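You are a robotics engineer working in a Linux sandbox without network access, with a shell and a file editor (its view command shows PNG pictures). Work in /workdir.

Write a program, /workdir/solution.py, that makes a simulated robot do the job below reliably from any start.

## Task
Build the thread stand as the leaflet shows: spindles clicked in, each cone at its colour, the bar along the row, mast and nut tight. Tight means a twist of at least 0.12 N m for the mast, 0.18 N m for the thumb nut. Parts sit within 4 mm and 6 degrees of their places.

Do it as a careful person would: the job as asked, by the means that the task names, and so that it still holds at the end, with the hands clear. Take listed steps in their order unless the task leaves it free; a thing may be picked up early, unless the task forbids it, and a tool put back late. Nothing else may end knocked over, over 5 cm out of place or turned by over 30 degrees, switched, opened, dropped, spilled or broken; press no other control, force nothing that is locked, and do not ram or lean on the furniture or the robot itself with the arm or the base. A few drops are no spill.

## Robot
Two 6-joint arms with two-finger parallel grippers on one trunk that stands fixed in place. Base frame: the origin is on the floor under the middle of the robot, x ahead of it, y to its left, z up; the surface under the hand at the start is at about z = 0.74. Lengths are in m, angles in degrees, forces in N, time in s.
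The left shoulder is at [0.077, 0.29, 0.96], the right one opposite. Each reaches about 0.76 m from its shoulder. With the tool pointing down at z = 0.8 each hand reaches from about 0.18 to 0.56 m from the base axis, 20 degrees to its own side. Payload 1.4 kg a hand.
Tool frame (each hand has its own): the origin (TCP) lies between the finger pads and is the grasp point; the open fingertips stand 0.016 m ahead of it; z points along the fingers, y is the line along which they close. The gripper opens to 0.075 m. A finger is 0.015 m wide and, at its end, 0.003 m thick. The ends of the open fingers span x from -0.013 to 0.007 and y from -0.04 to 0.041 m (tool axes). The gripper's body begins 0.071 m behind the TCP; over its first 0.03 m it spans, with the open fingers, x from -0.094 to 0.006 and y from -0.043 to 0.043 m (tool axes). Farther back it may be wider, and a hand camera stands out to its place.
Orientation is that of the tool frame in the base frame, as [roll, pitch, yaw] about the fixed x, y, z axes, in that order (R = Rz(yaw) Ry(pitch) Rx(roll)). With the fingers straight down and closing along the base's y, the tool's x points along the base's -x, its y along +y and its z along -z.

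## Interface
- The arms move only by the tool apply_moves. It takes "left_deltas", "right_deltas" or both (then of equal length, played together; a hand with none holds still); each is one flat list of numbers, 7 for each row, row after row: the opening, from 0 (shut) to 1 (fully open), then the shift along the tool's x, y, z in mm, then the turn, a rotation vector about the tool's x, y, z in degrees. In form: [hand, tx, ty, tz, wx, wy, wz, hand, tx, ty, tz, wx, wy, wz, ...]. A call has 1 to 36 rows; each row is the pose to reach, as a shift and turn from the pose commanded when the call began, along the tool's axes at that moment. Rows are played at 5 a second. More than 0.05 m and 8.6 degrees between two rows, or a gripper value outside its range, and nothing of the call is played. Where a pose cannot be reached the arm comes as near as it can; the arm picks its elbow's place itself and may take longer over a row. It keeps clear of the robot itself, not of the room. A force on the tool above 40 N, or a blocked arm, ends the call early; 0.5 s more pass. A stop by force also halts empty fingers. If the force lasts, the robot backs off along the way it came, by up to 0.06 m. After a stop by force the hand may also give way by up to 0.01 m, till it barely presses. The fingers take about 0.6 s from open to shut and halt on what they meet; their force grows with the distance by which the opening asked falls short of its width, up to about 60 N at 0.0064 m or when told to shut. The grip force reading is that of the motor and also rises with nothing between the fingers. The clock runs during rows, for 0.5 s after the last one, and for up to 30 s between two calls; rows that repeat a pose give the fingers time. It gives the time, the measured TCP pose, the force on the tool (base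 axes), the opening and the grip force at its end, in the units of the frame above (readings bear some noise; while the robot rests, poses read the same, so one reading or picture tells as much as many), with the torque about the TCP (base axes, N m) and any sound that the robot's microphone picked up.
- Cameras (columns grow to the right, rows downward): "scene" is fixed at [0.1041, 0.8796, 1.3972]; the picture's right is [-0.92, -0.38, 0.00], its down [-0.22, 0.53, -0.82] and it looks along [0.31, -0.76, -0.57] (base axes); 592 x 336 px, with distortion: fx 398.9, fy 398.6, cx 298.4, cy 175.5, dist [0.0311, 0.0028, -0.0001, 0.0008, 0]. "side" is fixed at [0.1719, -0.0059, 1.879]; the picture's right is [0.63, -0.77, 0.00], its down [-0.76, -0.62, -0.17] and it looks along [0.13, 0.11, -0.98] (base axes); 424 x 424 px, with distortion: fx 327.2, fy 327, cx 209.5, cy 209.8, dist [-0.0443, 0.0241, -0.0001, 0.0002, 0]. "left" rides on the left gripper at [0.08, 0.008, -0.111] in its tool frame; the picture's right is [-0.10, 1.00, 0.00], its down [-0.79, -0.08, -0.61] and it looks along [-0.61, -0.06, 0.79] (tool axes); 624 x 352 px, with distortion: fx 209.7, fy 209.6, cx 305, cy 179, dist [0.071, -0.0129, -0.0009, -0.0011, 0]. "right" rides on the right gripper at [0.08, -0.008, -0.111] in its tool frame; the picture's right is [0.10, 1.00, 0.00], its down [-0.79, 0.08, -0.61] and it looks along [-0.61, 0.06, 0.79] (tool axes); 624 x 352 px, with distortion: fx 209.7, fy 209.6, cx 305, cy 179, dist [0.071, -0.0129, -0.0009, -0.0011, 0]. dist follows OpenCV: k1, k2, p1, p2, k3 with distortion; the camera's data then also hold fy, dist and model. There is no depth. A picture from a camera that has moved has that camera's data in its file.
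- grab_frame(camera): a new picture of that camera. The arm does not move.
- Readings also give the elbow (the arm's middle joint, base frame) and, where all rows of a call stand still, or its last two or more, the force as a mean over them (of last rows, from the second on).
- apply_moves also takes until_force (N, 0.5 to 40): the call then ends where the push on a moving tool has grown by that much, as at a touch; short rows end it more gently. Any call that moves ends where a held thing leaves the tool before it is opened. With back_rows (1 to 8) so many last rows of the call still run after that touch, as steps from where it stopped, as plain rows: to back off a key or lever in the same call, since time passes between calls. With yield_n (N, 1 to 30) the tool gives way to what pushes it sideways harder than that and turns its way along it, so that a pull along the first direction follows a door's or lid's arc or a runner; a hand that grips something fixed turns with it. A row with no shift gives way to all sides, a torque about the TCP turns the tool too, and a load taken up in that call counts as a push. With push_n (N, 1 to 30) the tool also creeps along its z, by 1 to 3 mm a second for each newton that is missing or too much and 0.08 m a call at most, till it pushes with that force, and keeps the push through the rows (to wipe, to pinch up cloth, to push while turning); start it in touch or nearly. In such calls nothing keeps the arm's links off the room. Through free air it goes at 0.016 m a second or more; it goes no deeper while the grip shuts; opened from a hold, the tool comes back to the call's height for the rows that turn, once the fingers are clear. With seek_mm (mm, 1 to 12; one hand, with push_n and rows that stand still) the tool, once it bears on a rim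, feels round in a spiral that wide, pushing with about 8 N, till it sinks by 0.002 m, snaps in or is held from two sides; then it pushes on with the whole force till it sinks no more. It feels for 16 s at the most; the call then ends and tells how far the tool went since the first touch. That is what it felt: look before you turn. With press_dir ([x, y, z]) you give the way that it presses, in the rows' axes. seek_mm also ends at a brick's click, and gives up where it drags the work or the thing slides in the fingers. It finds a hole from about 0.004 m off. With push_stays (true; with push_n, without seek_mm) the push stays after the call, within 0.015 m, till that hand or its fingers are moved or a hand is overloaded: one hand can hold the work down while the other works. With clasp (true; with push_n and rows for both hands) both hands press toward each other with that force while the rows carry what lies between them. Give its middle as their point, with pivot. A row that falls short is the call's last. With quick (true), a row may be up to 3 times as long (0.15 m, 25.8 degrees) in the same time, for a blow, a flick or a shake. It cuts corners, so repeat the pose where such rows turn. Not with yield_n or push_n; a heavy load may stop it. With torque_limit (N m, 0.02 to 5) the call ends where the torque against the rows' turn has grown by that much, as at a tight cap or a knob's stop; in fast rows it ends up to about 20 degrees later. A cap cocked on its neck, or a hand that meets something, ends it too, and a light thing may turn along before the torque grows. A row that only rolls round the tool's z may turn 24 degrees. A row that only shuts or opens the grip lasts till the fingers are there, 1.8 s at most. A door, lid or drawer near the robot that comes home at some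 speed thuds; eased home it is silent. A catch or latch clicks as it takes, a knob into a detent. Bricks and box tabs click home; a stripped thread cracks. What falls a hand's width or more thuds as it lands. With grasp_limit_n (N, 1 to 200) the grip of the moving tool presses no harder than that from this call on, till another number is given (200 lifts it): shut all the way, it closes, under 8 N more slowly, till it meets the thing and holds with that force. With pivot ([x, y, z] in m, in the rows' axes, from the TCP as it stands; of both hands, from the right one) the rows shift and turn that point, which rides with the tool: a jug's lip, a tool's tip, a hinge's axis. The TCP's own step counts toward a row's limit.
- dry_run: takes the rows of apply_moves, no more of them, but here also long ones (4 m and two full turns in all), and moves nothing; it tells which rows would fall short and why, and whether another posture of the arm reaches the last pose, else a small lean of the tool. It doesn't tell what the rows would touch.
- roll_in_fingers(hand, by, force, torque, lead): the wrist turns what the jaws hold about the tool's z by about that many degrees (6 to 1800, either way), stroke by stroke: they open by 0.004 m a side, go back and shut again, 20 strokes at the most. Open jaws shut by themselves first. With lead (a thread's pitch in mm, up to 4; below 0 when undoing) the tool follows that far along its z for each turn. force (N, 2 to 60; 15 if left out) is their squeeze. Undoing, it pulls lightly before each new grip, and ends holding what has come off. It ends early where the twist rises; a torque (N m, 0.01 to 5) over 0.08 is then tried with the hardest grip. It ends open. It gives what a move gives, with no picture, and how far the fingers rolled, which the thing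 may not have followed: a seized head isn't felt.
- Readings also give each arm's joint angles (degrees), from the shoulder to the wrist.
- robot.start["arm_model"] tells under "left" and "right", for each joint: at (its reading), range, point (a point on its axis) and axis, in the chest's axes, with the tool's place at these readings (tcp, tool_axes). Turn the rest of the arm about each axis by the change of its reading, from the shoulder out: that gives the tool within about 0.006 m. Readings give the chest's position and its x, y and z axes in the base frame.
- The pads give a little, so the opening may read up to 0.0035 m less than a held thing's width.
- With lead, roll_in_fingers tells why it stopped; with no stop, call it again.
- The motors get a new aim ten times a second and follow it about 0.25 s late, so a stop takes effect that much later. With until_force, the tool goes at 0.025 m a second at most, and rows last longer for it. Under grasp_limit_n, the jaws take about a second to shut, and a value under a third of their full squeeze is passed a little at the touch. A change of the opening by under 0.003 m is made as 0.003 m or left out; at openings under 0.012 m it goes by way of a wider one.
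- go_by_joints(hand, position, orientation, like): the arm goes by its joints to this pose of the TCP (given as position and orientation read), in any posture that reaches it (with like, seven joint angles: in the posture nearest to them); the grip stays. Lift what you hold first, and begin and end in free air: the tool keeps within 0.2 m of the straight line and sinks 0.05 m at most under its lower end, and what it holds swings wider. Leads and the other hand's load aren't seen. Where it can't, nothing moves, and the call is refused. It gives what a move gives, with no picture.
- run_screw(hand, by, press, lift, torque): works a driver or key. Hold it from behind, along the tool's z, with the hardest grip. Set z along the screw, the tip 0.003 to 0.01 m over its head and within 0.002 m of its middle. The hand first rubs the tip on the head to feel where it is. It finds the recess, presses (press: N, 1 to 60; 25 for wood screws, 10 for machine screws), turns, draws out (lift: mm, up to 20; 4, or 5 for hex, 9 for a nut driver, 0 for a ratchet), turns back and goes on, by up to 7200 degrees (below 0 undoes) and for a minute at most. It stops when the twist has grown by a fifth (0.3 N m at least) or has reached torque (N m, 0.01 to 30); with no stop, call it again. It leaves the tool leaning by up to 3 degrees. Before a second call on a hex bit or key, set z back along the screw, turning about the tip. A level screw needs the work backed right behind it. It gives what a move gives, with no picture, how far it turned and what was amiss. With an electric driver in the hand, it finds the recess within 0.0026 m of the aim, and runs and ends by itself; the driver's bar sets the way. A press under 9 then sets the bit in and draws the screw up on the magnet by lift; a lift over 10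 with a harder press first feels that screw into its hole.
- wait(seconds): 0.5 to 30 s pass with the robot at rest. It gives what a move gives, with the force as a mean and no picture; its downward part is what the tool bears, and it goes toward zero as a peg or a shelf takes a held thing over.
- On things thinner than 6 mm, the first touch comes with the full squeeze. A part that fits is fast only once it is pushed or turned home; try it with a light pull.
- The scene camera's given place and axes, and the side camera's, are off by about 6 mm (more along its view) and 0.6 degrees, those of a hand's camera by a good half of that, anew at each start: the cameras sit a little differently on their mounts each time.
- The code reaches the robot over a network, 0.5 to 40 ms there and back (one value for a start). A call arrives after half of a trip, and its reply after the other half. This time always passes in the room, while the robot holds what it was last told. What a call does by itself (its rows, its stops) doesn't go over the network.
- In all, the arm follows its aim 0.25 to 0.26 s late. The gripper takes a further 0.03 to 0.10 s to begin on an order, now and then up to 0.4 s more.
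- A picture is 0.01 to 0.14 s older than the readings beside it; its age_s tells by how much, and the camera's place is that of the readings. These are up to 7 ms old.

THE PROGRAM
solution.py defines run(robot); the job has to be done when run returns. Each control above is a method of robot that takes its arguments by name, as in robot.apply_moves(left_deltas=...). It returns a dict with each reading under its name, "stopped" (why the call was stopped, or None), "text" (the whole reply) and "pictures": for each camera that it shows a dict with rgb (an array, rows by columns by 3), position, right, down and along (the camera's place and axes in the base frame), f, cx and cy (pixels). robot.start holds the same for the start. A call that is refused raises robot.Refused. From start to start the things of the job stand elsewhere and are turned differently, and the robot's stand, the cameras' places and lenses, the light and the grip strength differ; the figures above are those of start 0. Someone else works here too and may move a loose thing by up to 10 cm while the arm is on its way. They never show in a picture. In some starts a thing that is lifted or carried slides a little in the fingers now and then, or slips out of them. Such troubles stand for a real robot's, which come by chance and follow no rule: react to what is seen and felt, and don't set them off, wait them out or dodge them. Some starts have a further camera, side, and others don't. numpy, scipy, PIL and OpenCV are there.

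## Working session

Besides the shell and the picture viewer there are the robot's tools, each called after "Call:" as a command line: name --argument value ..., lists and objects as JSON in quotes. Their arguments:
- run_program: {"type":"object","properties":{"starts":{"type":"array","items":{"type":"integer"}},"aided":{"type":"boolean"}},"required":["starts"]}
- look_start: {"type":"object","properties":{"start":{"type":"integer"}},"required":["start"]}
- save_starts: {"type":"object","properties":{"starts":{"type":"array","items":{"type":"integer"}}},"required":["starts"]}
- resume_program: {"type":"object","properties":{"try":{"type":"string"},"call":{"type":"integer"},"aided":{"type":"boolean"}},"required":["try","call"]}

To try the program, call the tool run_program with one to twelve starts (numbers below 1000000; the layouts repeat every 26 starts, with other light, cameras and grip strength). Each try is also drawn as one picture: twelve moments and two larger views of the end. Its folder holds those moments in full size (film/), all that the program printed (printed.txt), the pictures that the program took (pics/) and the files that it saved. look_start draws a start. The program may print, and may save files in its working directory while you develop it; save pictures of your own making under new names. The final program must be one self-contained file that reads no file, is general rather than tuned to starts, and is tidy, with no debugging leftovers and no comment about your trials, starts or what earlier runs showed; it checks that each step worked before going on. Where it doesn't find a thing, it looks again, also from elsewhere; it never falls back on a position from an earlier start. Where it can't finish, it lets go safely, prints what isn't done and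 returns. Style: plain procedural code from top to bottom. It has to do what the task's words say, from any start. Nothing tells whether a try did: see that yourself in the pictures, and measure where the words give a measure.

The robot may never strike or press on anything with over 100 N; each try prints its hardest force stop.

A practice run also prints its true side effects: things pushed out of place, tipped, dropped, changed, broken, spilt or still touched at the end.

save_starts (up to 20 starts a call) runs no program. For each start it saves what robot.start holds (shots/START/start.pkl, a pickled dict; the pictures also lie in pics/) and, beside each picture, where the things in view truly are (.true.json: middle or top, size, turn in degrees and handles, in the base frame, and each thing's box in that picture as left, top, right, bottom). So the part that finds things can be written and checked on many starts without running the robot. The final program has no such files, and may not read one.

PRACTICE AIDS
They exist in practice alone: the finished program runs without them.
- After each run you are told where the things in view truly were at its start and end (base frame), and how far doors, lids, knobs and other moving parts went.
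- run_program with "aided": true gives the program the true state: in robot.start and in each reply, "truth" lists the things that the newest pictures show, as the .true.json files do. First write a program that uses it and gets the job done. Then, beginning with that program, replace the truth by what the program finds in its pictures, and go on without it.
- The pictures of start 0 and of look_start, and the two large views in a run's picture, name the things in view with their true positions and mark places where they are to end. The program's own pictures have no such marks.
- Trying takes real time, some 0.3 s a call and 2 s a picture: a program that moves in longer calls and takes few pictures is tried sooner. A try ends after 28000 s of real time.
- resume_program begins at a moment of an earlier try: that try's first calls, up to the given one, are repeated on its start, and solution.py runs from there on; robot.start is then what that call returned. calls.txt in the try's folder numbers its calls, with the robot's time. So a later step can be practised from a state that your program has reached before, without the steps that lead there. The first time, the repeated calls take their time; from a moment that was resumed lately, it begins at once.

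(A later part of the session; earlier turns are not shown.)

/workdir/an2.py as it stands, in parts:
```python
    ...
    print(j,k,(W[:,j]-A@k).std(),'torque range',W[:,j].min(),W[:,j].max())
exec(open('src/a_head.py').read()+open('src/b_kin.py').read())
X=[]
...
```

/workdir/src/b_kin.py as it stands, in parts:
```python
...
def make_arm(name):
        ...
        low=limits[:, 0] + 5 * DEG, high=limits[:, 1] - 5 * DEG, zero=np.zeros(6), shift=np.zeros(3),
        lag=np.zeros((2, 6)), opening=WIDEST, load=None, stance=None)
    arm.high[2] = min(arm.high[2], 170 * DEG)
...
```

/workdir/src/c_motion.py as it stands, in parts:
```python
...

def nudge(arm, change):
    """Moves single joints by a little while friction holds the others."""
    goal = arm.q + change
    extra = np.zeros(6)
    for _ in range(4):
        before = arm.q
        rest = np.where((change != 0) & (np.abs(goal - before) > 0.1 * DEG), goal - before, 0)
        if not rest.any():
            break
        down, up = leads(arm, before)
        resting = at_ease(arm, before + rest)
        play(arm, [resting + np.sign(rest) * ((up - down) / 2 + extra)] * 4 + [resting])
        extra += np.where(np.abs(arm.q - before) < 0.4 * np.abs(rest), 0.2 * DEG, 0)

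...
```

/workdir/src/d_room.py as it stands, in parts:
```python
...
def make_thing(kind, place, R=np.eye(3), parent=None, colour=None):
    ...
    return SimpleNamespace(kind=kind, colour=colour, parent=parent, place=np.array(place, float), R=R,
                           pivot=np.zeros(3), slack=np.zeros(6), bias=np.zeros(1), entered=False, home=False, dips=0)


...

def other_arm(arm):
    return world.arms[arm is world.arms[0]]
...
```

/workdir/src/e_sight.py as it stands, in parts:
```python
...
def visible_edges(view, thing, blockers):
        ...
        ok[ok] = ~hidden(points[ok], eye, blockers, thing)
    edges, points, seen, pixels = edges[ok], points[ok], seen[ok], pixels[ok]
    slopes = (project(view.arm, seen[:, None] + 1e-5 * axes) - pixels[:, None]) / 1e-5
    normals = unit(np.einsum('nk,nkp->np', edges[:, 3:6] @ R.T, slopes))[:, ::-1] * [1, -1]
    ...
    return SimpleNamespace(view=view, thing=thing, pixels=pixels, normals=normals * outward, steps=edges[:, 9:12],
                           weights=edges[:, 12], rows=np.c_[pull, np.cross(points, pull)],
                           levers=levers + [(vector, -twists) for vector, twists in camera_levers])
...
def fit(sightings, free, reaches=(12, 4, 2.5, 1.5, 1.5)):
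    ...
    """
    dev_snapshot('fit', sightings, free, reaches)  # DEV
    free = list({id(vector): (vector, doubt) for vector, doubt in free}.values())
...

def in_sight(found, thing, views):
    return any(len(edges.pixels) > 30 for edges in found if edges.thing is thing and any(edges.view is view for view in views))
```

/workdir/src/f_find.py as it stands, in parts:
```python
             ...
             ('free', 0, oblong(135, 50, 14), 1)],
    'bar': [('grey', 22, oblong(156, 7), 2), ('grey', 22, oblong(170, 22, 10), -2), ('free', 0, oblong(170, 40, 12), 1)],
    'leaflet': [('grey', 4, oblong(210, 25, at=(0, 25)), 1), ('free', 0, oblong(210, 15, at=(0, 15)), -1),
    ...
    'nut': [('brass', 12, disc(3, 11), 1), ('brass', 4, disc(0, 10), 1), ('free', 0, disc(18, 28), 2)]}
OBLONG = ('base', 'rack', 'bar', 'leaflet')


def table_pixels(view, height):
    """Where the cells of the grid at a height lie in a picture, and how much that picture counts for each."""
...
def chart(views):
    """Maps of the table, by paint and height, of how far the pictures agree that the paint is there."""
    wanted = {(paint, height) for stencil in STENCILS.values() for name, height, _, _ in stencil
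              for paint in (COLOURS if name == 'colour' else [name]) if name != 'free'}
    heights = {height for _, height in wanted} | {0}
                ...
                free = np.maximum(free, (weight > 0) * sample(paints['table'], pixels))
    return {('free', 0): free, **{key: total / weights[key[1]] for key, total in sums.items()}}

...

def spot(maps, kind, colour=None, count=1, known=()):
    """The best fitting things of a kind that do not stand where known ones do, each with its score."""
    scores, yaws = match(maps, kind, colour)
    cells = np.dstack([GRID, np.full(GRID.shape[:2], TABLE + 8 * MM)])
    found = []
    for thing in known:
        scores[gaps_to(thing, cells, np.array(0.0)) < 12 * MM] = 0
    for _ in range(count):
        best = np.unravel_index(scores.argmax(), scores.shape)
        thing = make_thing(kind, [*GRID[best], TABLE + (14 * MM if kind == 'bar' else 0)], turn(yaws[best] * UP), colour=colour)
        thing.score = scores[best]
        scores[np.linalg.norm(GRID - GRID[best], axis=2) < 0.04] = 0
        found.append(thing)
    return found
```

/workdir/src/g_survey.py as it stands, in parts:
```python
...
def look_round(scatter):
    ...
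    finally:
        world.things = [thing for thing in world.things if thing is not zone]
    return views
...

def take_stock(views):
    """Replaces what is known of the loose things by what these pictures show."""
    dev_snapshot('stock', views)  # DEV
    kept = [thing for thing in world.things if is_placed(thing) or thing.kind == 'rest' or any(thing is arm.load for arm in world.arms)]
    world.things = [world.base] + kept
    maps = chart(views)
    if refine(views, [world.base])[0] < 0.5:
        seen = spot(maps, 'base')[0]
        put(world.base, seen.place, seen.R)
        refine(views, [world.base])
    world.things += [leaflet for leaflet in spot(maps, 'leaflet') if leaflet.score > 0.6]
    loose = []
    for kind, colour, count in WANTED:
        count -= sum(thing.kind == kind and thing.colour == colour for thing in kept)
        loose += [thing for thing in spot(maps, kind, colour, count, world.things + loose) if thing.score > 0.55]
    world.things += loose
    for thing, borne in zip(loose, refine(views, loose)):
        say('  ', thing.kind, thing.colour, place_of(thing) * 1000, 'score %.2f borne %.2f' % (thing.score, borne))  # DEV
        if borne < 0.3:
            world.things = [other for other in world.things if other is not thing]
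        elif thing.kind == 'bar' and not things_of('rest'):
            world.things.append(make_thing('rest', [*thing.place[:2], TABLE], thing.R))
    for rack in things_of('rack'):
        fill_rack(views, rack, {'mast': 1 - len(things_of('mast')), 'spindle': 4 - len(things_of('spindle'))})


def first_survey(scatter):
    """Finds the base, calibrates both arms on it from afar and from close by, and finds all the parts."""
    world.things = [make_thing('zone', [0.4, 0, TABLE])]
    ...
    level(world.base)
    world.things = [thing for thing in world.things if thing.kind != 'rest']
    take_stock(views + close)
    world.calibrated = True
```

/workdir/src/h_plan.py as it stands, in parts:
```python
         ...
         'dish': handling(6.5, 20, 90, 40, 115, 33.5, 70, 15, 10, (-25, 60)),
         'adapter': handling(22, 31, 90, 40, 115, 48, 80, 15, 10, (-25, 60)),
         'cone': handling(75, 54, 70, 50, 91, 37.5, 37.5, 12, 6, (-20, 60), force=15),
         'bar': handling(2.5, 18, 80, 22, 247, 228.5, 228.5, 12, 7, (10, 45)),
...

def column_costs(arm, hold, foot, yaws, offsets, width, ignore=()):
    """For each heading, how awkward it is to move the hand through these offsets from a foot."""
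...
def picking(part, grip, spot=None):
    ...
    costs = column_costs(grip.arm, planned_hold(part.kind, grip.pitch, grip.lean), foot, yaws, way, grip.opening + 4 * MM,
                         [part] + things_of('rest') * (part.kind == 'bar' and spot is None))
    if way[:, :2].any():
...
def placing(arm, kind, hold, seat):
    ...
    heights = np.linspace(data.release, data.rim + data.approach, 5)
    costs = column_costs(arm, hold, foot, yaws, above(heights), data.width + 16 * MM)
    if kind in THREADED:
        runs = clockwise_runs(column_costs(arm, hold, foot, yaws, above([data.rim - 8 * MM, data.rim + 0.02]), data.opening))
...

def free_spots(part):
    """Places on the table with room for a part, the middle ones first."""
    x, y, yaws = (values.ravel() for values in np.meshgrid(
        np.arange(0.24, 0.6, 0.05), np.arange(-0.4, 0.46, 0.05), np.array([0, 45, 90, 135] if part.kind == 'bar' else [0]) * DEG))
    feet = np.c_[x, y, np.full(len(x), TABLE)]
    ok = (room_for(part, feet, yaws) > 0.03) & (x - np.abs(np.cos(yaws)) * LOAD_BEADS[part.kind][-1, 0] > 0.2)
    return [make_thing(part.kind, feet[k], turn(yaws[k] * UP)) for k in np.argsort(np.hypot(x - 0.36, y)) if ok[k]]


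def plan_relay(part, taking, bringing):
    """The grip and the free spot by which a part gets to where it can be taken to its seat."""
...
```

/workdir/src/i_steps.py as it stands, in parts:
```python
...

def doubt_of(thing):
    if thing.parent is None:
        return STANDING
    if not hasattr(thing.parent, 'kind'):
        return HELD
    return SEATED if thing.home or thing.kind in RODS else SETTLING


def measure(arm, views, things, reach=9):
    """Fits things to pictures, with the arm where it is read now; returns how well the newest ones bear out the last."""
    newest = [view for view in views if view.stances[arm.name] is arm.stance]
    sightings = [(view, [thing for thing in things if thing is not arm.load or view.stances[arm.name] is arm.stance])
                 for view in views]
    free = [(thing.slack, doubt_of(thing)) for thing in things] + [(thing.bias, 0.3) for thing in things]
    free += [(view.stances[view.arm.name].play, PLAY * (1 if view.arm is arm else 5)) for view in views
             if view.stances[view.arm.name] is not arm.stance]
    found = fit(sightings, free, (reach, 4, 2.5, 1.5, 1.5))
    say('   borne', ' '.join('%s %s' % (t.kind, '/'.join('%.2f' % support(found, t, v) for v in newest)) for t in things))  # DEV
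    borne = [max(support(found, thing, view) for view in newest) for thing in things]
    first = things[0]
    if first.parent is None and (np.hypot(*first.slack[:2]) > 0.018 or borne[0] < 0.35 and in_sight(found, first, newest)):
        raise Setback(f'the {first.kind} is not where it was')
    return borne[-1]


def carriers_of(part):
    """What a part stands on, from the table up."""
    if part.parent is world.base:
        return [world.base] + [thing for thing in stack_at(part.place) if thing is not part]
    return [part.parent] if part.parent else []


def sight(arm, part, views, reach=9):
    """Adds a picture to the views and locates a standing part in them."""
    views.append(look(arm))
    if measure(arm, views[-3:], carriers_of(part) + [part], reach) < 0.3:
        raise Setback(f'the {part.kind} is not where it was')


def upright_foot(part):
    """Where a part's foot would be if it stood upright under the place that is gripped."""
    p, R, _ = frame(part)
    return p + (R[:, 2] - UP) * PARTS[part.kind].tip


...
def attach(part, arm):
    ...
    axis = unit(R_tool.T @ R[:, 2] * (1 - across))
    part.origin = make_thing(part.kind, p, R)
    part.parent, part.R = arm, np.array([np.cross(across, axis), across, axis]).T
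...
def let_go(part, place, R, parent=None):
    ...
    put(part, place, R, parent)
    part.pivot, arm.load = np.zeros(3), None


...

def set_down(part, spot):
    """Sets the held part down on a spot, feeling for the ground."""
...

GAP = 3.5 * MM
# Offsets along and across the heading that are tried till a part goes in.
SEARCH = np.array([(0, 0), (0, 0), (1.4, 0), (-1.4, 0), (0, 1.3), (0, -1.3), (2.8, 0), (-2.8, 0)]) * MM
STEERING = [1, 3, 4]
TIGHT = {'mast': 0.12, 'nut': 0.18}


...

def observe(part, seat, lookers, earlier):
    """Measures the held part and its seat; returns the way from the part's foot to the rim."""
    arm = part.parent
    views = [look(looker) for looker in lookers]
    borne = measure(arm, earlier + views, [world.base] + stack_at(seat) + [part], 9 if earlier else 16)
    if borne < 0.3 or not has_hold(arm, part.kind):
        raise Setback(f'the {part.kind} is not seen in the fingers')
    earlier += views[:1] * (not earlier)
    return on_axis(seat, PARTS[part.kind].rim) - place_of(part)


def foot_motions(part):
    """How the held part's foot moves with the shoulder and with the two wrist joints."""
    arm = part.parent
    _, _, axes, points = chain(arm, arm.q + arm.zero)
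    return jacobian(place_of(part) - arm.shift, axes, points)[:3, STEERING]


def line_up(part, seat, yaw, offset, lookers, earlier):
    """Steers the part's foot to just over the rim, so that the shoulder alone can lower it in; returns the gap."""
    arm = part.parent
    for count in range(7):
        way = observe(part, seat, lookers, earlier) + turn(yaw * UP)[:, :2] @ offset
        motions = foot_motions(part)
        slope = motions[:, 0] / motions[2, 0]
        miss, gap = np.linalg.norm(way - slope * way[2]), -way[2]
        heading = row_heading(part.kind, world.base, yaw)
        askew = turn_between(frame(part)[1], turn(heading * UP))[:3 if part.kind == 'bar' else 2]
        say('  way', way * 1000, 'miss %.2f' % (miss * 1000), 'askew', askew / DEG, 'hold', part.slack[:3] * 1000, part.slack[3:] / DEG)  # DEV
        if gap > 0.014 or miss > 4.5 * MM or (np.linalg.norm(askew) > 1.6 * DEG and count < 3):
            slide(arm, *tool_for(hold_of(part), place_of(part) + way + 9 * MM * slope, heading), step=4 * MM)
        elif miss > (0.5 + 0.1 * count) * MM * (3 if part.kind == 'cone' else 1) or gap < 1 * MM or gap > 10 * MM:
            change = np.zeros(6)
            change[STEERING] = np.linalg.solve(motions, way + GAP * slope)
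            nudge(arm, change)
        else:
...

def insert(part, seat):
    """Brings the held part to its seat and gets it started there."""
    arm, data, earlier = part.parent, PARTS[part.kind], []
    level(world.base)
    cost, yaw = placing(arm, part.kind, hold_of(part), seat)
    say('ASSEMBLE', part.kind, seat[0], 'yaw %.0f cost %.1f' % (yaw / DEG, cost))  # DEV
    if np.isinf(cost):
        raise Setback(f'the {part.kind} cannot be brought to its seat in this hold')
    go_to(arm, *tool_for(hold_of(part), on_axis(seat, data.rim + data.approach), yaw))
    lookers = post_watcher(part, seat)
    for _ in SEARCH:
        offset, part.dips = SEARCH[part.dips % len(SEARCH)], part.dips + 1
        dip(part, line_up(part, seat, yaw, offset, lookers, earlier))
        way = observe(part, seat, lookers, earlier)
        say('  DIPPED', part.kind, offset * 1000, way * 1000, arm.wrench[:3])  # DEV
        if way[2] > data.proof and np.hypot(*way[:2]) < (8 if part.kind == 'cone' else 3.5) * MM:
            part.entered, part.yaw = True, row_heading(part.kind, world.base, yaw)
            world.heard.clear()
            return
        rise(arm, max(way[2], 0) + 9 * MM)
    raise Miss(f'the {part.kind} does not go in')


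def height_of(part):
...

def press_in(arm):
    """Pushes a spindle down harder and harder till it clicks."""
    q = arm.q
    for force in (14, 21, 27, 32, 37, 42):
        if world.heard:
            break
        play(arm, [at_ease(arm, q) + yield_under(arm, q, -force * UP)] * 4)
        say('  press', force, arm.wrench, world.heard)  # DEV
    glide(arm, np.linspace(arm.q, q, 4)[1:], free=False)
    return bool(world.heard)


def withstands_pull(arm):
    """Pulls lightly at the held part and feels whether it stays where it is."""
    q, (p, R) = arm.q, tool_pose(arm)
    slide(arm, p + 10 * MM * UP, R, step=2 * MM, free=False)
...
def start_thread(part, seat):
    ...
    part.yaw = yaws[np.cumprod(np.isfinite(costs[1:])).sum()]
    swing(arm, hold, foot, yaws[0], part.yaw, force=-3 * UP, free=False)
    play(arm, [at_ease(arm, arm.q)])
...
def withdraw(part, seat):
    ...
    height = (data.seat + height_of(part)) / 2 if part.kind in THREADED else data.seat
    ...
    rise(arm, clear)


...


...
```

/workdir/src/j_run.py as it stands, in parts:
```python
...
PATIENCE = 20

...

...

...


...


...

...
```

```bash
cd /workdir; export OMP_NUM_THREADS=1 OPENBLAS_NUM_THREADS=1; cat > w3.py <<'E'
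from rp import *
np.set_printoptions(precision=2,suppress=True,linewidth=220)
R=Run('043_start16');S=R.S;ims=[]
cs=R.calls('fit',985)
for c in cs[::6]+cs[-1:]:
    sg,free,reaches=R.get('fit',c)
    b=[t for t in sg[-1][1] if t.kind=='bar']
    if not b: continue
    found=S.fit(sg,free,reaches);b=b[0]
    print(c,b.slack[:3]*1e3,b.slack[3:]/S.DEG,'%.2f'%S.support(found,b), 'mast',[t.slack[3:]/S.DEG for t in sg[-1][1] if t.kind=='mast'])
ims.append(overlay(S,sg[-1][0],found,1.5,None,''))
show(ims,1)
E
python3 w3.py; ls runs/043_start16/film
```

```text
985 [-0.15  0.31  1.8 ] [-0.22  1.3  -0.27] 0.60 mast [array([-0.07,  0.17, -0.  ])]
1051 [-0.12  0.07  0.32] [-0.03 -0.03 -0.13] 0.53 mast [array([-0.07,  0.43,  0.02])]
1076 [-0.01  0.06  0.44] [-0.01 -0.09 -0.36] 0.55 mast [array([-0.06,  0.12, -0.  ])]
1106 [-0.08  0.05  0.62] [-0.01 -0.   -0.47] 0.52 mast [array([-0.05,  0.35,  0.  ])]
1134 [-0.05  0.05  0.41] [ 0.01 -0.11 -0.33] 0.49 mast [array([-0.09,  0.27,  0.02])]
1162 [0.   0.08 0.08] [ 0.01 -0.02 -0.4 ] 0.65 mast [array([-0.02,  0.04, -0.01])]
1205 [ 0.    0.06 -0.23] [ 0.06  0.02 -0.55] 0.57 mast [array([-0.04,  0.07,  0.  ])]
1231 [-0.03  0.07 -0.33] [ 0.04  0.01 -0.41] 0.62 mast [array([-0.06,  0.12, -0.02])]
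1267 [-0.13 -0.02 -0.19] [ 0.06 -0.01 -0.02] 0.61 mast [array([-0.04,  0.02, -0.03])]
1290 [-0.17 -0.01 -0.21] [ 0.09  0.02 -0.06] 0.66 mast [array([ 0.03,  0.02, -0.11])]
1327 [-0.08  0.02 -0.17] [ 0.11 -0.03 -0.06] 0.63 mast [array([ 0.03, -0.04, -0.12])]
1365 [ 0.04  0.02 -0.15] [ 0.09 -0.06  0.  ] 0.63 mast [array([ 0.02, -0.09, -0.13])]
1459 [ 0.01  0.03 -0.16] [ 0.06 -0.04  0.19] 0.64 mast [array([-0.02,  0.  , -0.05])]
1483 [0.06 0.01 0.03] [-0.    0.07  0.66] 0.36 mast [array([-0.01, -0.1 ,  0.  ])]
00_0s.png
01_59s.png
02_143s.png
03_255s.png
04_405s.png
05_633s.png
06_1050s.png
07_1294s.png
08_1599s.png
09_1976s.png
10_2440s.png
11_2924s.png
```

View /workdir/v/a.png

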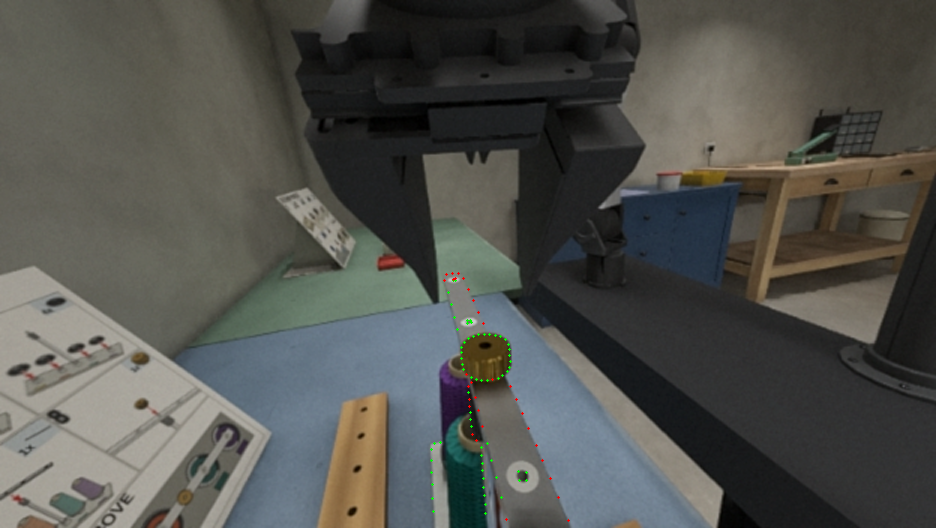

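```bash
cd /workdir; cp -r src old/src_043; cat > p1.py <<'E'
import re
def sub(f,a,b,n=1):
    p='/workdir/src/'+f;s=open(p).read()
    assert s.count(a)>=1,(f,a)
    assert n!=1 or s.count(a)==1,(f,a,s.count(a))
    open(p,'w').write(s.replace(a,b))
def func(f,name,new):
    p='/workdir/src/'+f;s=open(p).read()
    m=re.search(r'^def %s\(.*?(?=\n\n\n|\n*\Z)'%name,s,re.S|re.M);assert m,(f,name)
    if new is None: s=s[:m.start()].rstrip('\n')+s[m.end():]
    else: s=s[:m.start()]+new.strip('\n')+s[m.end():]
    open(p,'w').write(s)
E
cat > p2.py <<'E'
from p1 import *
sub('b_kin.py',"lag=np.zeros((2, 6)), opening","lag=np.zeros((2, 6)), knack=np.zeros((2, 6)), opening")
func('c_motion.py','nudge','''
def nudge(arm, change):
    """Moves single joints by a little while friction holds the others, and learns how much lead that takes."""
    goal, sense = arm.q + change, np.sign(change)
    ways = (change > 0).astype(int), np.arange(6)
    down, up = leads(arm, arm.q)
    resting = at_ease(arm, goal)
    play(arm, [resting + sense * ((up - down) / 2 + arm.knack[ways])] * 4 + [resting])
    short = sense * (goal - arm.q)
    stuck = short > 0.7 * np.abs(change)
    arm.knack[ways] += np.clip(0.4 * short, np.where(stuck, 0.07, -0.15) * DEG, 0.15 * DEG)
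    arm.knack = np.clip(arm.knack, -0.8 * DEG, 0.8 * DEG)
''')
# sight
sub('e_sight.py',"""    edges, points, seen, pixels = edges[ok], points[ok], seen[ok], pixels[ok]
""","""    edges, points, seen, pixels = edges[ok], points[ok], seen[ok], pixels[ok]
""")
sub('e_sight.py',"""weights=edges[:, 12], rows=""","""weights=edges[:, 12], plain=ok.sum() > min(30, len(ok) / 3), rows=""")
func('e_sight.py','in_sight','''
def best_support(found, thing, views):
    """The support for a thing in the best of these pictures; nan if it is hidden in all of them."""
    return max((support(found, thing, edges.view) for edges in found
                if edges.thing is thing and edges.plain and any(edges.view is view for view in views)), default=np.nan)
''')
sub('d_room.py',"bias=np.zeros(1), entered=False, home=False, dips=0)","bias=np.zeros(1),\n                           seat=None, spot=None, tries=0, dips=0, entered=False, fast=False, home=False)")
sub('d_room.py','''def other_arm(arm):''','''def forget(thing):
    world.things = [other for other in world.things if other is not thing]


def other_arm(arm):''')
# plan
sub('h_plan.py',"'adapter': handling(22, 31, 90, 40, 115, 48, 80, 15, 10, (-25, 60))","'adapter': handling(14, 33, 90, 40, 115, 48, 85, 15, 10, (-25, 60))")
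sub('h_plan.py',"91, 37.5, 37.5, 12, 6","91, 35.5, 37, 12, 6")
func('h_plan.py','column_costs','''
def share_hidden(arm, q, target):
    """For each posture, how much of a small patch round a target is hidden from the hand's camera by other parts."""
    p, R = tool_pose(arm, q)
    poses = [(thing, *frame(thing)[:2]) for thing in world.things if thing.kind in PARTS and thing is not arm.load]
    blockers = [pose for pose in poses if 0.02 < np.hypot(*(pose[1] - target)[:2]) < 0.2]
    patch = target + np.array([(7, 0, 0), (-7, 0, 0), (0, 7, 0), (0, -7, 0)]) * MM
    return np.mean([hidden(p + R @ arm.camera.place, point, blockers) for point in patch], 0)


def column_costs(arm, hold, foot, yaws, offsets, width, ignore=(), watched=None):
    """For each heading, how awkward it is to move the hand through these offsets from a foot.

    watched is a height over the foot that the camera should see. After setbacks, chance has a say too.
    """
    q, ok = solve(arm, *tool_for(hold, foot, yaws[:, None], offsets))
    room = np.minimum(q - arm.low, arm.high - q).min((1, 2))
    ok = (ok & wrist_is_safe(q)).all(1) & (room > 2 * DEG)
    costs = np.full(len(yaws), np.inf)
    if not ok.any():
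        return costs
    q, postures = q[ok], q[ok].reshape(-1, 6)
    gaps = clearance(arm, postures, width, ignore=ignore, mind_other=False).reshape(len(q), -1).min(1)
    costs[ok] = np.where(gaps < 2.5 * MM, np.inf, 5 * np.clip(1 - gaps / 0.016, 0, 1) ** 2 + (5 * DEG / room[ok]) ** 2
                         + (np.abs(q[..., 4] - 90 * DEG).max(1) / (70 * DEG)) ** 2
                         + (np.abs(q[..., 5]).max(1) / (130 * DEG)) ** 2 + (25 * DEG / q[..., 2].min(1)) ** 2)
    if watched is not None and np.isfinite(costs).any():
        costs[ok] += 5 * share_hidden(arm, postures, foot + watched * UP).reshape(len(q), -1).mean(1)
    return costs + np.clip(world.setbacks - 1, 0, 2) * (world.random.uniform() + world.random.uniform(size=len(yaws)))
''')
sub('h_plan.py',"""[part] + things_of('rest') * (part.kind == 'bar' and spot is None))""","""[part] + things_of('rest') * (part.kind == 'bar' and spot is None), 0.6 * PARTS[part.kind].tip)""")
sub('h_plan.py',"costs = column_costs(arm, hold, foot, yaws, above(heights), data.width + 16 * MM)\n","costs = column_costs(arm, hold, foot, yaws, above(heights), data.width + 16 * MM, watched=data.rim)\n")
func('h_plan.py','free_spots','''
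def free_spots(part):
    """Places on the table with room for a part, the middle ones first."""
    x, y, yaws = (values.ravel() for values in np.meshgrid(
        np.arange(0.24, 0.6, 0.04), np.arange(-0.4, 0.46, 0.05), np.array([0, 45, 90, 135] if part.kind == 'bar' else [0]) * DEG))
    feet, own = np.c_[x, y, np.full(len(x), TABLE)], LOAD_BEADS[part.kind]
    inside = inside_table(feet[:, None] + own[:, :3] @ turn(-above(yaws))) - own[:, 3]
    ok = (room_for(part, feet, yaws) > 0.03) & (inside.min(1) > 0.025)
    return [make_thing(part.kind, feet[k], turn(yaws[k] * UP)) for k in np.argsort(np.hypot(x - 0.38, y)) if ok[k]]
''')
E
python3 p2.py; grep -n "in_sight" src/*
```

```text
src/i_steps.py:32:    if first.parent is None and (np.hypot(*first.slack[:2]) > 0.018 or borne[0] < 0.35 and in_sight(found, first, newest)):
```

```bash
cd /workdir; cat > p3.py <<'E'
from p1 import *
sub('f_find.py',"""    'bar': [('grey', 22, oblong(156, 7), 2), ('grey', 22, oblong(170, 22, 10), -2),""","""    'bar': [('grey', 8, oblong(156, 7), 2), ('grey', 8, oblong(170, 22, 10), -2),""")
sub('f_find.py',"""OBLONG = ('base', 'rack', 'bar', 'leaflet')
""","""OBLONG = ('base', 'rack', 'bar', 'leaflet')
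# The heights at which a thing may stand, if not just on the table.
LIFTS = {'bar': (0, 14)}
""")
sub('f_find.py',"""    wanted = {(paint, height) for stencil in STENCILS.values() for name, height, _, _ in stencil
              for paint in (COLOURS if name == 'colour' else [name]) if name != 'free'}""",
"""    wanted = {(paint, height + lift) for kind, stencil in STENCILS.items() for name, height, _, _ in stencil
              for paint in (COLOURS if name == 'colour' else [name]) for lift in LIFTS.get(kind, [0]) if name != 'free'}""")
sub('f_find.py',"""    return {('free', 0): free, **""","""    return {'free': free, **""")
func('f_find.py','match','''
def table_edges(free):
    """The lines that bound the largest patch of bare table."""
    bare = cv2.morphologyEx((free > 0.8).astype(np.uint8), cv2.MORPH_OPEN, np.ones((9, 9), np.uint8))
    _, labels = cv2.connectedComponents(bare)
    return ConvexHull(GRID[labels == np.bincount(labels[bare > 0]).argmax()]).equations


def inside_table(points):
    """How far points are from the table's nearest edge."""
    return -(points[..., :2] @ world.table[:, :2].T + world.table[:, 2]).max(-1)


def match(maps, kind, colour, lift):
    """For each cell, how well a thing of this kind fits there, and at which yaw."""
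    reach, yaws = (74, np.arange(-180, 0, 3.0) * DEG) if kind in OBLONG else (17, np.zeros(1))
    x, y = np.mgrid[-reach:reach + 1, -reach:reach + 1] * CELL / MM
    yaws = yaws[np.abs(yaws + 90 * DEG) < 46 * DEG] if kind in ('base', 'leaflet') else yaws
    scores = np.ones((len(yaws), *GRID.shape[:2]), np.float32)
    for score, yaw in zip(scores, yaws):
        for paint, height, region, weight in STENCILS[kind]:
            kernel = region(x * np.cos(yaw) + y * np.sin(yaw), y * np.cos(yaw) - x * np.sin(yaw)).astype(np.float32)
            shown = maps['free'] if paint == 'free' else maps[colour if paint == 'colour' else paint, height + lift]
            share = cv2.filter2D(shown.astype(np.float32), -1, kernel / kernel.sum(), borderType=cv2.BORDER_CONSTANT)
            score *= np.clip(share if weight > 0 else 1 - share, 0.03, 1) ** abs(weight)
    return scores.max(0) ** (1 / len(STENCILS[kind])), yaws[scores.argmax(0)]
''')
func('f_find.py','spot','''
def spot(maps, kind, colour=None, count=1, known=()):
    """The best fitting things of a kind that do not stand where known ones do, each with its score."""
    lifts = LIFTS.get(kind, [0])
    scores, yaws = np.swapaxes([match(maps, kind, colour, lift) for lift in lifts], 0, 1)
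    cells = np.dstack([GRID, np.full(GRID.shape[:2], TABLE + 8 * MM)])
    found = []
    for thing in known:
        scores[:, gaps_to(thing, cells, np.array(0.0)) < 12 * MM] = 0
    for _ in range(count):
        best = np.unravel_index(scores.argmax(), scores.shape)
        thing = make_thing(kind, [*GRID[best[1:]], TABLE + lifts[best[0]] * MM], turn(yaws[best] * UP), colour=colour)
        thing.score = scores[best]
        scores[:, np.linalg.norm(GRID - GRID[best[1:]], axis=2) < 0.04] = 0
        found.append(thing)
    return found
''')
func('g_survey.py','take_stock','''
def take_stock(views):
    """Replaces what is known of the loose things by what these pictures show."""
    dev_snapshot('stock', views)  # DEV
    kept = [thing for thing in world.things if is_placed(thing) or any(thing is arm.load for arm in world.arms)]
    rests, maps = things_of('rest'), chart(views)
    world.things, world.table = [world.base] + kept, table_edges(maps['free'])
    if refine(views, [world.base])[0] < 0.5:
        seen = spot(maps, 'base')[0]
        put(world.base, seen.place, seen.R)
        refine(views, [world.base])
    world.things += [leaflet for leaflet in spot(maps, 'leaflet') if leaflet.score > 0.6]
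    loose = []
    for kind, colour, count in WANTED:
        count -= sum(thing.kind == kind and thing.colour == colour for thing in kept)
        loose += [thing for thing in spot(maps, kind, colour, count, world.things + loose)
                  if thing.score > (0.4 if kind == 'nut' else 0.55)]
    world.things += loose
    for thing, borne in zip(loose, refine(views, loose)):
        say('  ', thing.kind, thing.colour, place_of(thing) * 1000, 'score %.2f borne %.2f' % (thing.score, borne))  # DEV
        if borne < 0.3:
            forget(thing)
        elif thing.kind == 'bar' and thing.place[2] > TABLE:
            rests = [make_thing('rest', [*thing.place[:2], TABLE], thing.R)]
    world.things += rests
    for rack in things_of('rack'):
        fill_rack(views, rack, {'mast': 1 - len(things_of('mast')), 'spindle': 4 - len(things_of('spindle'))})
''')
sub('g_survey.py',"""    world.things = [thing for thing in world.things if thing.kind != 'rest']
""","")
sub('g_survey.py',"""        world.things = [thing for thing in world.things if thing is not zone]""","""        forget(zone)""")

f='i_steps.py'
func(f,'doubt_of','''
def doubt_of(thing):
    """The doubt about a thing's pose; it grows where the thing has been seen to have given way."""
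    if thing.parent is None:
        return STANDING
    if not hasattr(thing.parent, 'kind'):
        return np.hypot(HELD, thing.slack * [1, 0, 1, 0, 1, 0] / 1.5)
    return SEATED if thing.home or thing.kind in RODS else np.hypot(SETTLING, thing.slack * [0, 0, 1, 1, 1, 0] / 1.5)
''')
func(f,'measure','''
def measure(arm, views, things, reach=9):
    """Fits things to pictures, with the arm as it stood for the last one; returns the support for the last thing."""
    stance = views[-1].stances[arm.name]
    newest = [view for view in views if view.stances[arm.name] is stance]
    sightings = [(view, [thing for thing in things if thing is not arm.load or view.stances[arm.name] is stance])
                 for view in views]
    free = [(thing.slack, doubt_of(thing)) for thing in things] + [(thing.bias, 0.3) for thing in things]
    free += [(view.stances[view.arm.name].play, PLAY * (1 if view.arm is arm else 5)) for view in views
             if view.stances[view.arm.name] is not stance]
    found = fit(sightings, free, (reach, 4, 2.5, 1.5, 1.5))
    say('   borne', ' '.join('%s %s' % (t.kind, '/'.join('%.2f' % support(found, t, v) for v in newest)) for t in things))  # DEV
    first = things[0]
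    if first.parent is None and (np.hypot(*first.slack[:2]) > 0.018 or best_support(found, first, newest) < 0.35):
        raise Setback(f'the {first.kind} is not where it was')
    return best_support(found, things[-1], newest)


def try_poses(part, views, entry, values):
    """Fits a part again with one entry of its slack started at each of these values, and keeps the likeliest pose."""
    now, trials = part.slack.copy(), []
    for value in (now[entry], *values):
        part.slack[:], part.slack[entry] = now, value
        found = fit([(view, [part]) for view in views], [(part.slack, doubt_of(part))], (3, 2, 1.5))
        trials.append((sum((edges.borne - 0.4) @ edges.weights for edges in found) + len(views) * (not trials), part.slack.copy()))
    part.slack[:] = max(trials, key=lambda trial: trial[0])[1]
    if np.abs(part.slack[entry] - now[entry]) > (3 * MM if entry < 3 else 3 * DEG): say('  POSE JUMPS', entry, now, part.slack, np.array([t[0] for t in trials]))  # DEV


def follow_slide(part, views):
    try_poses(part, views, 2, np.arange(0, -29, -4) * MM)


def follow_swing(part, views):
    try_poses(part, views, 4, np.arange(-18, 19, 6) * DEG)
''')
sub('e_sight.py',"""    dev_snapshot('fit', sightings, free, reaches)  # DEV""","""    if len(reaches) > 3 or len(free) > 1: dev_snapshot('fit', sightings, free, reaches)  # DEV""")
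sub(f,"part.origin = make_thing(part.kind, p, R)","part.origin = make_thing(part.kind, p, turn(yaw_of(R) * UP))")
func(f,'take','''
def take_hold(part, grip):
    """Closes the fingers on a part; returns the heading with which they hold it."""
    arm, yaw, ground = grip.arm, picking(part, grip)[1], root_of(part)
    say('TAKE', part.kind, part.colour, arm.name, 'pitch %.0f lean %.0f draw %.0f yaw %.0f' % (grip.pitch / DEG, grip.lean / DEG, grip.draw * 1000, yaw / DEG))  # DEV
    reach_for(part, grip, yaw, PARTS[part.kind].hover)
    grasp(arm, part.kind)
    level(ground)
    attach(part, arm)
    world.heard.clear()
    return yaw


def take(part, grip):
    """Lifts a part and measures how it sits in the fingers."""
    arm, yaw = grip.arm, take_hold(part, grip)
    p, R = tool_pose(arm)
    slide(arm, p + turn(yaw * UP) @ (way_in(grip, PARTS[part.kind].hover) - way_in(grip, 0.0)), R)
    views = [look(arm)]
    measure(arm, views, [part], 14)
    follow_slide(part, views)
    if not has_hold(arm, part.kind) or measure(arm, views, [part], 4) < 0.3:
        raise Setback(f'the {part.kind} did not come along')
    say('  held', arm.width, part.slack[:3] * 1000, part.slack[3:] / DEG)  # DEV
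''')
func(f,'set_down','''
def set_down(part, wanted):
    """Sets the held part down on a spot, or on another one if the hand has no room there, feeling for the ground."""
    arm, data, hold = part.parent, PARTS[part.kind], hold_of(part)
    for spot in [wanted] + free_spots(part):
        foot = place_of(spot)
        yaws = headings(arm, part.kind, foot, spot)
        cost, yaw = best(column_costs(arm, hold, foot, yaws, above([0.003, 0.025, 0.05, data.hover]), data.width + 16 * MM), yaws)
        if np.isfinite(cost):
            break
    else:
        raise Setback(f'there is no room to set the {part.kind} down')
    say('SET DOWN', part.kind, foot * 1000)  # DEV
    go_to(arm, *tool_for(hold, foot + data.hover * UP, yaw))
    follow_slide(part, [look(arm)])
    hold = hold_of(part)
    settle_at(arm, *tool_for(hold, foot + 0.018 * UP, yaw))
    slide(arm, *tool_for(hold, foot - 6 * MM * UP, yaw), step=2 * MM, free=False)
    say('  down', (place_of(part) - foot) * 1000, arm.wrench)  # DEV
    let_go(part, foot, turn(yaw * UP))
    rise(arm, data.hover)
''')
sub(f,"GAP = 3.5 * MM","GAP = 5 * MM")
sub(f,"SEARCH = np.array([(0, 0), (0, 0), (1.4, 0), (-1.4, 0), (0, 1.3), (0, -1.3), (2.8, 0), (-2.8, 0)]) * MM",
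"SEARCH = np.array([(-0.3, 0), (-1.6, 0), (-0.3, 0), (1, 0), (-0.9, 1.3), (-0.9, -1.3), (-2.9, 0), (0.5, 1.3), (0.5, -1.3),\n                   (2.3, 0)]) * MM")
func(f,'observe','''
def observe(part, seat, lookers, earlier):
    """Measures the held part and its seat; returns where the rim is."""
    arm, things = part.parent, [world.base] + stack_at(seat) + [part]
    views = [look(looker) for looker in lookers]
    borne = measure(arm, earlier + views, things, 9 if earlier else 16)
    if not earlier:
        follow_slide(part, views)
    if not earlier or borne < 0.4:
        follow_swing(part, views)
        borne = measure(arm, earlier + views, things, 4)
    if borne < 0.3 or not has_hold(arm, part.kind):
        raise Setback(f'the {part.kind} is not seen in the fingers')
    earlier += views[:1] * (not earlier)
    return on_axis(seat, PARTS[part.kind].rim)
''')
func(f,'foot_motions','''
def steering(part, target):
    """Splits the way from the held part's foot to a target into turns of the shoulder and of two wrist joints.

    Also gives the way that the shoulder takes it for each metre that it rises, and how far aside from that each
    turn of the wrist takes it.
    """
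    arm, foot = part.parent, place_of(part)
    _, _, axes, points = chain(arm, arm.q + arm.zero)
    motions = jacobian(foot - arm.shift, axes, points)[:3, STEERING]
    turns, slope = np.linalg.solve(motions, target - foot), motions[:, 0] / motions[2, 0]
    aside = (motions[:, 1:] - np.outer(slope, motions[2, 1:])) * turns[1:]
    return SimpleNamespace(turns=turns, slope=slope, gap=-turns[0] * motions[2, 0], asides=np.linalg.norm(aside, axis=0),
                           miss=np.linalg.norm(aside.sum(1)))


def steer(part, target, tolerance):
    """Nudges the joints till, by their readings, the shoulder alone would lower the held part's foot to a target."""
    for count in range(12):
        course, change = steering(part, target), np.zeros(6)
        needed = [(1 - GAP / course.gap) * (not 2 * MM < course.gap < 9 * MM), *(course.asides > tolerance)]
        change[STEERING] = course.turns * needed
        if not change.any():
            break
        nudge(part.parent, change)
    say('  steered', count, course.asides * 1000, 'gap %.1f' % (course.gap * 1000), part.parent.knack[:, STEERING].ravel() / DEG)  # DEV
''')
func(f,'line_up','''
def line_up(part, seat, yaw, offset, lookers, earlier):
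    """Steers the part's foot to just over the rim, so that the shoulder alone can lower it in; returns its target."""
    arm, tolerance = part.parent, (1.5 if part.kind == 'cone' else 0.5) * MM
    for count in range(7):
        target = observe(part, seat, lookers, earlier) + turn(yaw * UP)[:, :2] @ offset
        course, heading = steering(part, target), row_heading(part.kind, world.base, yaw)
        askew = turn_between(frame(part)[1], turn(heading * UP))[:3 if part.kind == 'bar' else 2]
        say('  way', (target - place_of(part)) * 1000, 'miss %.2f' % (course.miss * 1000), 'askew', askew / DEG, 'hold', part.slack[:3] * 1000, part.slack[3:] / DEG)  # DEV
        if course.gap > 0.015 or course.miss > 5 * MM or (np.linalg.norm(askew) > 1.6 * DEG and count < 3):
            slide(arm, *tool_for(hold_of(part), target + 9 * MM * course.slope, heading), step=4 * MM)
        elif course.miss > tolerance * (1 + 0.25 * count) or not MM < course.gap < 0.01:
            steer(part, target, tolerance / 2)
        else:
            return target
    raise Miss(f'the {part.kind} cannot be lined up')
''')
func(f,'dip','''
def dip(part, target, yaw):
    """Lowers the part past the rim by the shoulder alone, then straight down, with a light push where it sticks."""
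    arm, course, change = part.parent, steering(part, target), np.zeros(6)
    change[1] = course.turns[0] * (1 + 2.5 * MM / course.gap)
    goal = tool_pose(arm)[0][2] - course.gap - PARTS[part.kind].dip
    glide(arm, arm.q + np.linspace(0, 1, 6)[1:, None] * change, free=False)
    for pushes_left in (2, 1, 0):
        p, R = tool_pose(arm)
        say('    dip', (place_of(part) - target) * 1000, arm.wrench[:3])  # DEV
        slide(arm, p + (goal - p[2]) * UP, R, step=1.5 * MM, free=False)
        if not pushes_left or tool_pose(arm)[0][2] - goal < 1.5 * MM:
            break
        say('    stuck', (place_of(part) - target) * 1000, arm.wrench[:3])  # DEV
        play(arm, [at_ease(arm, arm.q) + yield_under(arm, arm.q, turn(yaw * UP) @ [-2, 0, -6])] * 4)
''')
func(f,'insert','''
def insert(part, seat):
    """Brings the held part to its seat and gets it started there."""
    arm, data, earlier = part.parent, PARTS[part.kind], []
    level(world.base)
    cost, yaw = placing(arm, part.kind, hold_of(part), seat)
    say('ASSEMBLE', part.kind, seat[0], 'yaw %.0f cost %.1f' % (yaw / DEG, cost))  # DEV
    if np.isinf(cost):
        part.tries = TRIES_PER_GRIP
        raise Miss(f'the {part.kind} cannot be brought to its seat in this hold')
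    go_to(arm, *tool_for(hold_of(part), on_axis(seat, data.rim + data.approach), yaw))
    lookers = post_watcher(part, seat)
    for _ in SEARCH:
        offset, part.dips = SEARCH[part.dips % len(SEARCH)], part.dips + 1
        dip(part, line_up(part, seat, yaw, offset, lookers, earlier), yaw)
        way = observe(part, seat, lookers, earlier) - place_of(part)
        say('  DIPPED', part.kind, offset * 1000, way * 1000, arm.wrench[:3])  # DEV
        if way[2] > data.proof and np.hypot(*way[:2]) < (8 if part.kind == 'cone' else 3.5) * MM:
            part.entered, part.yaw = True, row_heading(part.kind, world.base, yaw)
            return
        rise(arm, max(way[2], 0) + 9 * MM)
    raise Miss(f'the {part.kind} does not go in')
''')
sub(f,"STEERING = [1, 3, 4]\n","STEERING = [1, 3, 4]\nTRIES_PER_GRIP = 2\n")
func(f,'press_in','''
def press_in(arm):
    """Pushes a spindle down harder and harder till it clicks, or till the robot stops the push."""
    q = arm.q
    for force in (14, 21, 27, 32, 37, 42):
        if world.heard:
            break
        try:
            play(arm, [at_ease(arm, q) + yield_under(arm, q, -force * UP)] * 4)
        except Setback:
            break
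        say('  press', force, arm.wrench, world.heard)  # DEV
    glide(arm, np.linspace(arm.q, q, 4)[1:], free=False)
    return bool(world.heard)
''')
func(f,'swing','''
def swing(arm, hold, foot, last, **how):
    """Takes the hand round a part's axis to another heading."""
    first = last + (yaw_of(tool_pose(arm)[1] @ hold[1]) - last + np.pi) % (2 * np.pi) - np.pi
    follow(arm, *tool_for(hold, foot, np.linspace(first, last, int(abs(last - first) / (6 * DEG)) + 2)[1:]), **how)
''')
sub(f,"swing(arm, hold, foot, yaws[0], part.yaw, force","swing(arm, hold, foot, part.yaw, force")
sub(f,"""    let_go(part, on_base(seat, height), frame(world.base)[1], world.base)
""","""    let_go(part, on_base(seat, height), frame(world.base)[1], world.base)
    part.fast = part.kind not in THREADED
""")
sub(f,"    part.pivot, arm.load = np.zeros(3), None\n","    part.pivot, part.entered, arm.load = np.zeros(3), False, None\n")
func(f,'check_seated','''
def find_on_seat(part, views):
    """Locates a part on the axis of its seat, also where it has stuck higher up; returns whether it is seen there."""
    arm, data, things = views[-1].arm, PARTS[part.kind], carriers_of(part) + [part]
    part.place[2], part.slack[:] = data.seat, 0
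    borne = measure(arm, views, things, 12)
    if not borne > 0.4:
        part.slack[:] = 0
        try_poses(part, views, 2, np.arange(0, data.rim - data.seat, 6 * MM))
        borne = measure(arm, views, things, 4)
    level(world.base)
    say('  SEATED', part.kind, part.slack[:3] * 1000, part.slack[3:] / DEG, 'borne %.2f' % borne, [t.slack[5] / DEG for t in things if t.kind == 'bar'])  # DEV
    return borne > 0.4


def check_seated(arm, part):
    """Looks how a part sits on its seat, if need be from elsewhere; a part that isn't there counts as lost."""
    pose = None
    for looker in (None, arm, other_arm(arm)):
        views = look_closely(looker, on_base(part.seat, PARTS[part.kind].seat), 2) if looker else [look(arm)]
        if views and find_on_seat(part, views):
            pose = part.slack.copy()
            if np.hypot(*pose[:2]) < 3 * MM and abs(pose[2]) < 4 * MM and np.abs(pose[3:]).max() < 5 * DEG:
                part.home, part.slack[:] = part.fast, 0
                return
    if pose is None:
        forget(part)
    else:
        part.slack[:] = pose


def confirm(arm, part):
    check_seated(arm, part)
    if not part.home:
        raise Setback(f'the {part.kind} does not sit on its seat')
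''')
sub(f,"""    if part.kind not in THREADED:
        check_seated(arm, part)
""","""    if part.fast:
        confirm(arm, part)


def seat_again(part):
    """Takes hold of a part that is on its seat but not home, and takes it the rest of the way."""
    costs = picking_costs(part)
    if np.isinf(costs.min()):
        raise Setback(f'there is no room to take the {part.kind} again')
    part.yaw, part.entered = take_hold(part, grips(part.kind)[costs.argmin()]), True
    assemble(part, part.seat)
""")
func(f,'tighten','''
def stroke(arm, part, hold, last):
    """Grips a threaded part and turns it to a heading; returns the twist with which it then resists."""
    grasp(arm, part.kind)
    try:
        swing(arm, hold, upright_foot(part), last, free=False)
    except Setback as setback:
        if 'left the tool' not in str(setback):
            raise
    twist = arm.wrench[5]
    say('  stroke', arm.wrench, arm.width, 'z %.1f' % (part.slack[2] * 1000), world.heard)  # DEV
    set_fingers(arm, PARTS[part.kind].width + 16 * MM)
    return twist


def tighten(part):
    """Screws a part down stroke by stroke, till it has resisted twice, or once beyond doubt."""
    level(world.base)
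    grip, first, last = plan_strokes(part)
    arm, hold = grip.arm, planned_hold(part.kind, grip.pitch)
    say('TIGHTEN', part.kind, arm.name, 'pitch %.0f from %.0f to %.0f' % (grip.pitch / DEG, first / DEG, last / DEG))  # DEV
    views, resisted = reach_for(part, grip, first, 0.04), 0
    for _ in range(int(10 * 2 * np.pi / (first - last))):
        excess = stroke(arm, part, hold, last) - TIGHT[part.kind]
        resisted += int(excess > 0.04) + int(excess > 0.15)
        if resisted >= 2:
            part.fast = True
            rise(arm, 0.035)
            return confirm(arm, part)
        swing(arm, hold, upright_foot(part), first)
        sight(arm, part, views)
        settle_at(arm, *tool_for(hold, upright_foot(part), first), tolerance=1.8 * MM)
    raise Setback(f'the {part.kind} does not get tight')
''')

f='j_run.py'
sub(f,"PATIENCE = 20","PATIENCE = 9")
func(f,'back_off','''
def unfinished():
    """The parts that are on their seats, but not known to be home."""
    return [thing for thing in world.things if is_placed(thing) and not thing.home]


def note_loss(part):
    """A part has left the fingers; over its seat, it may have fallen onto it."""
    over_seat = np.hypot(*(place_of(part) - on_base(part.seat, 0))[:2]) < 0.015
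    part.parent.load, part.pivot, part.entered, part.fast = None, np.zeros(3), False, part.kind not in RODS + THREADED
    put(part, on_base(part.seat, PARTS[part.kind].seat), frame(world.base)[1], world.base)
    if not over_seat:
        forget(part)


def back_off(arm):
    """Frees a hand after a setback and lifts it clear; a part that is still in the fingers stays there."""
    part = arm.load
    if part and not has_hold(arm, part.kind):
        note_loss(part)
    if arm.load and arm.load.entered:
        return
    if not arm.load and arm.opening == 0:
        set_fingers(arm, min(WIDEST, max(arm.width, PARTS[part.kind].width if part else 0) + 16 * MM))
    for _ in range(7):
        p, R = tool_pose(arm)
        if clearance(arm, arm.q[None], arm.width, arm.load, mind_other=False)[0] > 0.016 or not solve(arm, p + 0.02 * UP, R, arm.q)[1]:
            break
        rise(arm, 0.02)
''')
func(f,'recover','''
def recover(setback):
    """Frees the hands and, unless the held part is just to be tried again, finds out how things stand now."""
    for arm in world.arms:
        back_off(arm)
    part = held_part()
    if world.calibrated and not (part and (part.entered or isinstance(setback, Miss))):
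        views = look_round(1)
        take_stock(views)
        for part in unfinished():
            check_seated(world.arms[0], part)
            if not any(thing is part for thing in world.things):
                take_stock(views)
''')
func(f,'advance','''
def advance(kind):
    """Does the next thing that the parts of a kind need."""
    dev_snapshot('advance', kind)  # DEV
    part = held_part()
    if not part and unfinished():
        part = unfinished()[0]
        return tighten(part) if part.kind in THREADED else seat_again(part)
    if not part:
        bar = things_of('bar') if kind == 'cone' and len(open_seats(kind)) == 4 else []
        relay = plan_bar_ahead(bar[0]) if bar else None
        part, grip, seat, spot = (bar[0], relay[0], MIDDLE, relay[1]) if relay else plan_next(kind)
        part.seat, part.spot, part.tries = seat, spot, 0
        take(part, grip)
    part.tries += 1
    if part.spot or (part.tries > TRIES_PER_GRIP and not part.entered and part.kind not in RODS):
        set_down(part, part.spot or part.origin)
    else:
        assemble(part, part.seat)
''')
sub(f,"world.things, world.calibrated = [], False","world.things, world.calibrated, world.setbacks = [], False, 0")
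func(f,'run','''
def run(robot):
    set_up(robot)
    dev_resume(robot)  # DEV
    setback = None
    while undone() and world.setbacks < PATIENCE:
        finished = sum(thing.home for thing in world.things)
        try:
            if setback:
                recover(setback)
            setback = None
            if not world.calibrated:
                first_survey(min(world.setbacks, 1))
            if undone():
                advance(undone()[0])
        except (Setback, robot.Refused) as trouble:
            print(f'setback: {trouble}')
            setback, world.setbacks = trouble, world.setbacks + 1
            if world.setbacks > DEV.patience: return  # DEV
        if sum(thing.home for thing in world.things) > finished:
            world.setbacks = int(bool(setback))
    for _ in range(3):
        try:
            for arm in world.arms * bool(setback):
                back_off(arm)
            stand_clear()
            break
        except (Setback, robot.Refused) as trouble:
            print(f'clearing the hands: {trouble}')
            setback = trouble
    print('not done: ' + ', '.join(undone()) if undone() else 'the thread stand is built')
''')
sub('x_dev.py','patience=6','patience=5')
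E
python3 p3.py && python3 build.py dev && python3 -m pyflakes solution.py 2>&1 | head; cat t_survey.py | head -40; cat fake.py | head -60
```

```text
HIGH_VIEWS = [(0.30, 0.54, 1.06, 5, 27), (0.28, 0.28, 0.98, 70, 18), (0.30, 0.30, 1.04, 0, 14), (0.42, 0.24, 1.06, 0, 25),
              (0.32, 0.36, 0.99, -65, 20), (0.33, 0.12, 1.04, -20, 16), (0.30, 0.0, 1.06, -75, 27)]


def main(robot):
    world.robot, world.heard, world.random = robot, [], np.random.default_rng(0)
    world.arms = make_arm('left'), make_arm('right')
    world.trunk = make_thing('trunk', [0, 0, TABLE])
    world.things = [make_thing('zone', [0.40, 0, TABLE])]
    keep('start', start={k: v for k, v in robot.start.items()})
    for arm in sorted(world.arms, key=lambda a: -abs(tool_pose(a)[0][1])):
        park(arm)
    for arm in world.arms:
        side = np.sign(arm.point[0, 1])
        for x, y, z, yaw, pitch in HIGH_VIEWS:
            q, ok = solve(arm, np.array([x, y * side, z]), facing(yaw * side * DEG, pitch * DEG))
            if not ok: say('skip', x, y); continue
            travel(arm, q)
            f = robot.grab_frame(camera=arm.name); world.calls += 1
            say(arm.name, (arm.q - q) / DEG)
            keep('view', cam=arm.name, pic=f['pictures'][arm.name], q={a.name: a.q for a in world.arms}, w={a.name: a.width for a in world.arms}, truth=f.get('truth'))
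        park(arm)


def run(robot):
    try: main(robot)
    finally: flush()
"kinematic stand-in for offline planning tests"
import pickle,numpy as np
from scipy.spatial.transform import Rotation
def install(S,s):
    class Fake:
        class Refused(Exception):pass
        start=pickle.load(open(f'/workdir/shots/{s}/start.pkl','rb'))
        def grab_frame(self,camera): return {'pictures':{camera:None}}
    def play(arm,commands,**k):
        commands=np.array(commands);S.world.clock=getattr(S.world,'clock',0)+len(commands)*0.2+0.5;S.world.calls=getattr(S.world,'calls',0)+1
        arm.aim=commands[-1];arm.q=arm.aim-np.mean(S.leads(arm,arm.aim),0);arm.width=arm.opening if arm.load is None else arm.width
        arm.stance=S.SimpleNamespace(arm=arm,q=arm.q,width=arm.width,play=np.zeros(6))
    S.play=play;S.resync=lambda arm:None
    return Fake()  File "/workdir/p3.py", line 352
    ""","""    if part.fast:
        ^^^^^^^^^^^^^^^^^^^^
SyntaxError: invalid syntax. Perhaps you forgot a comma?
```

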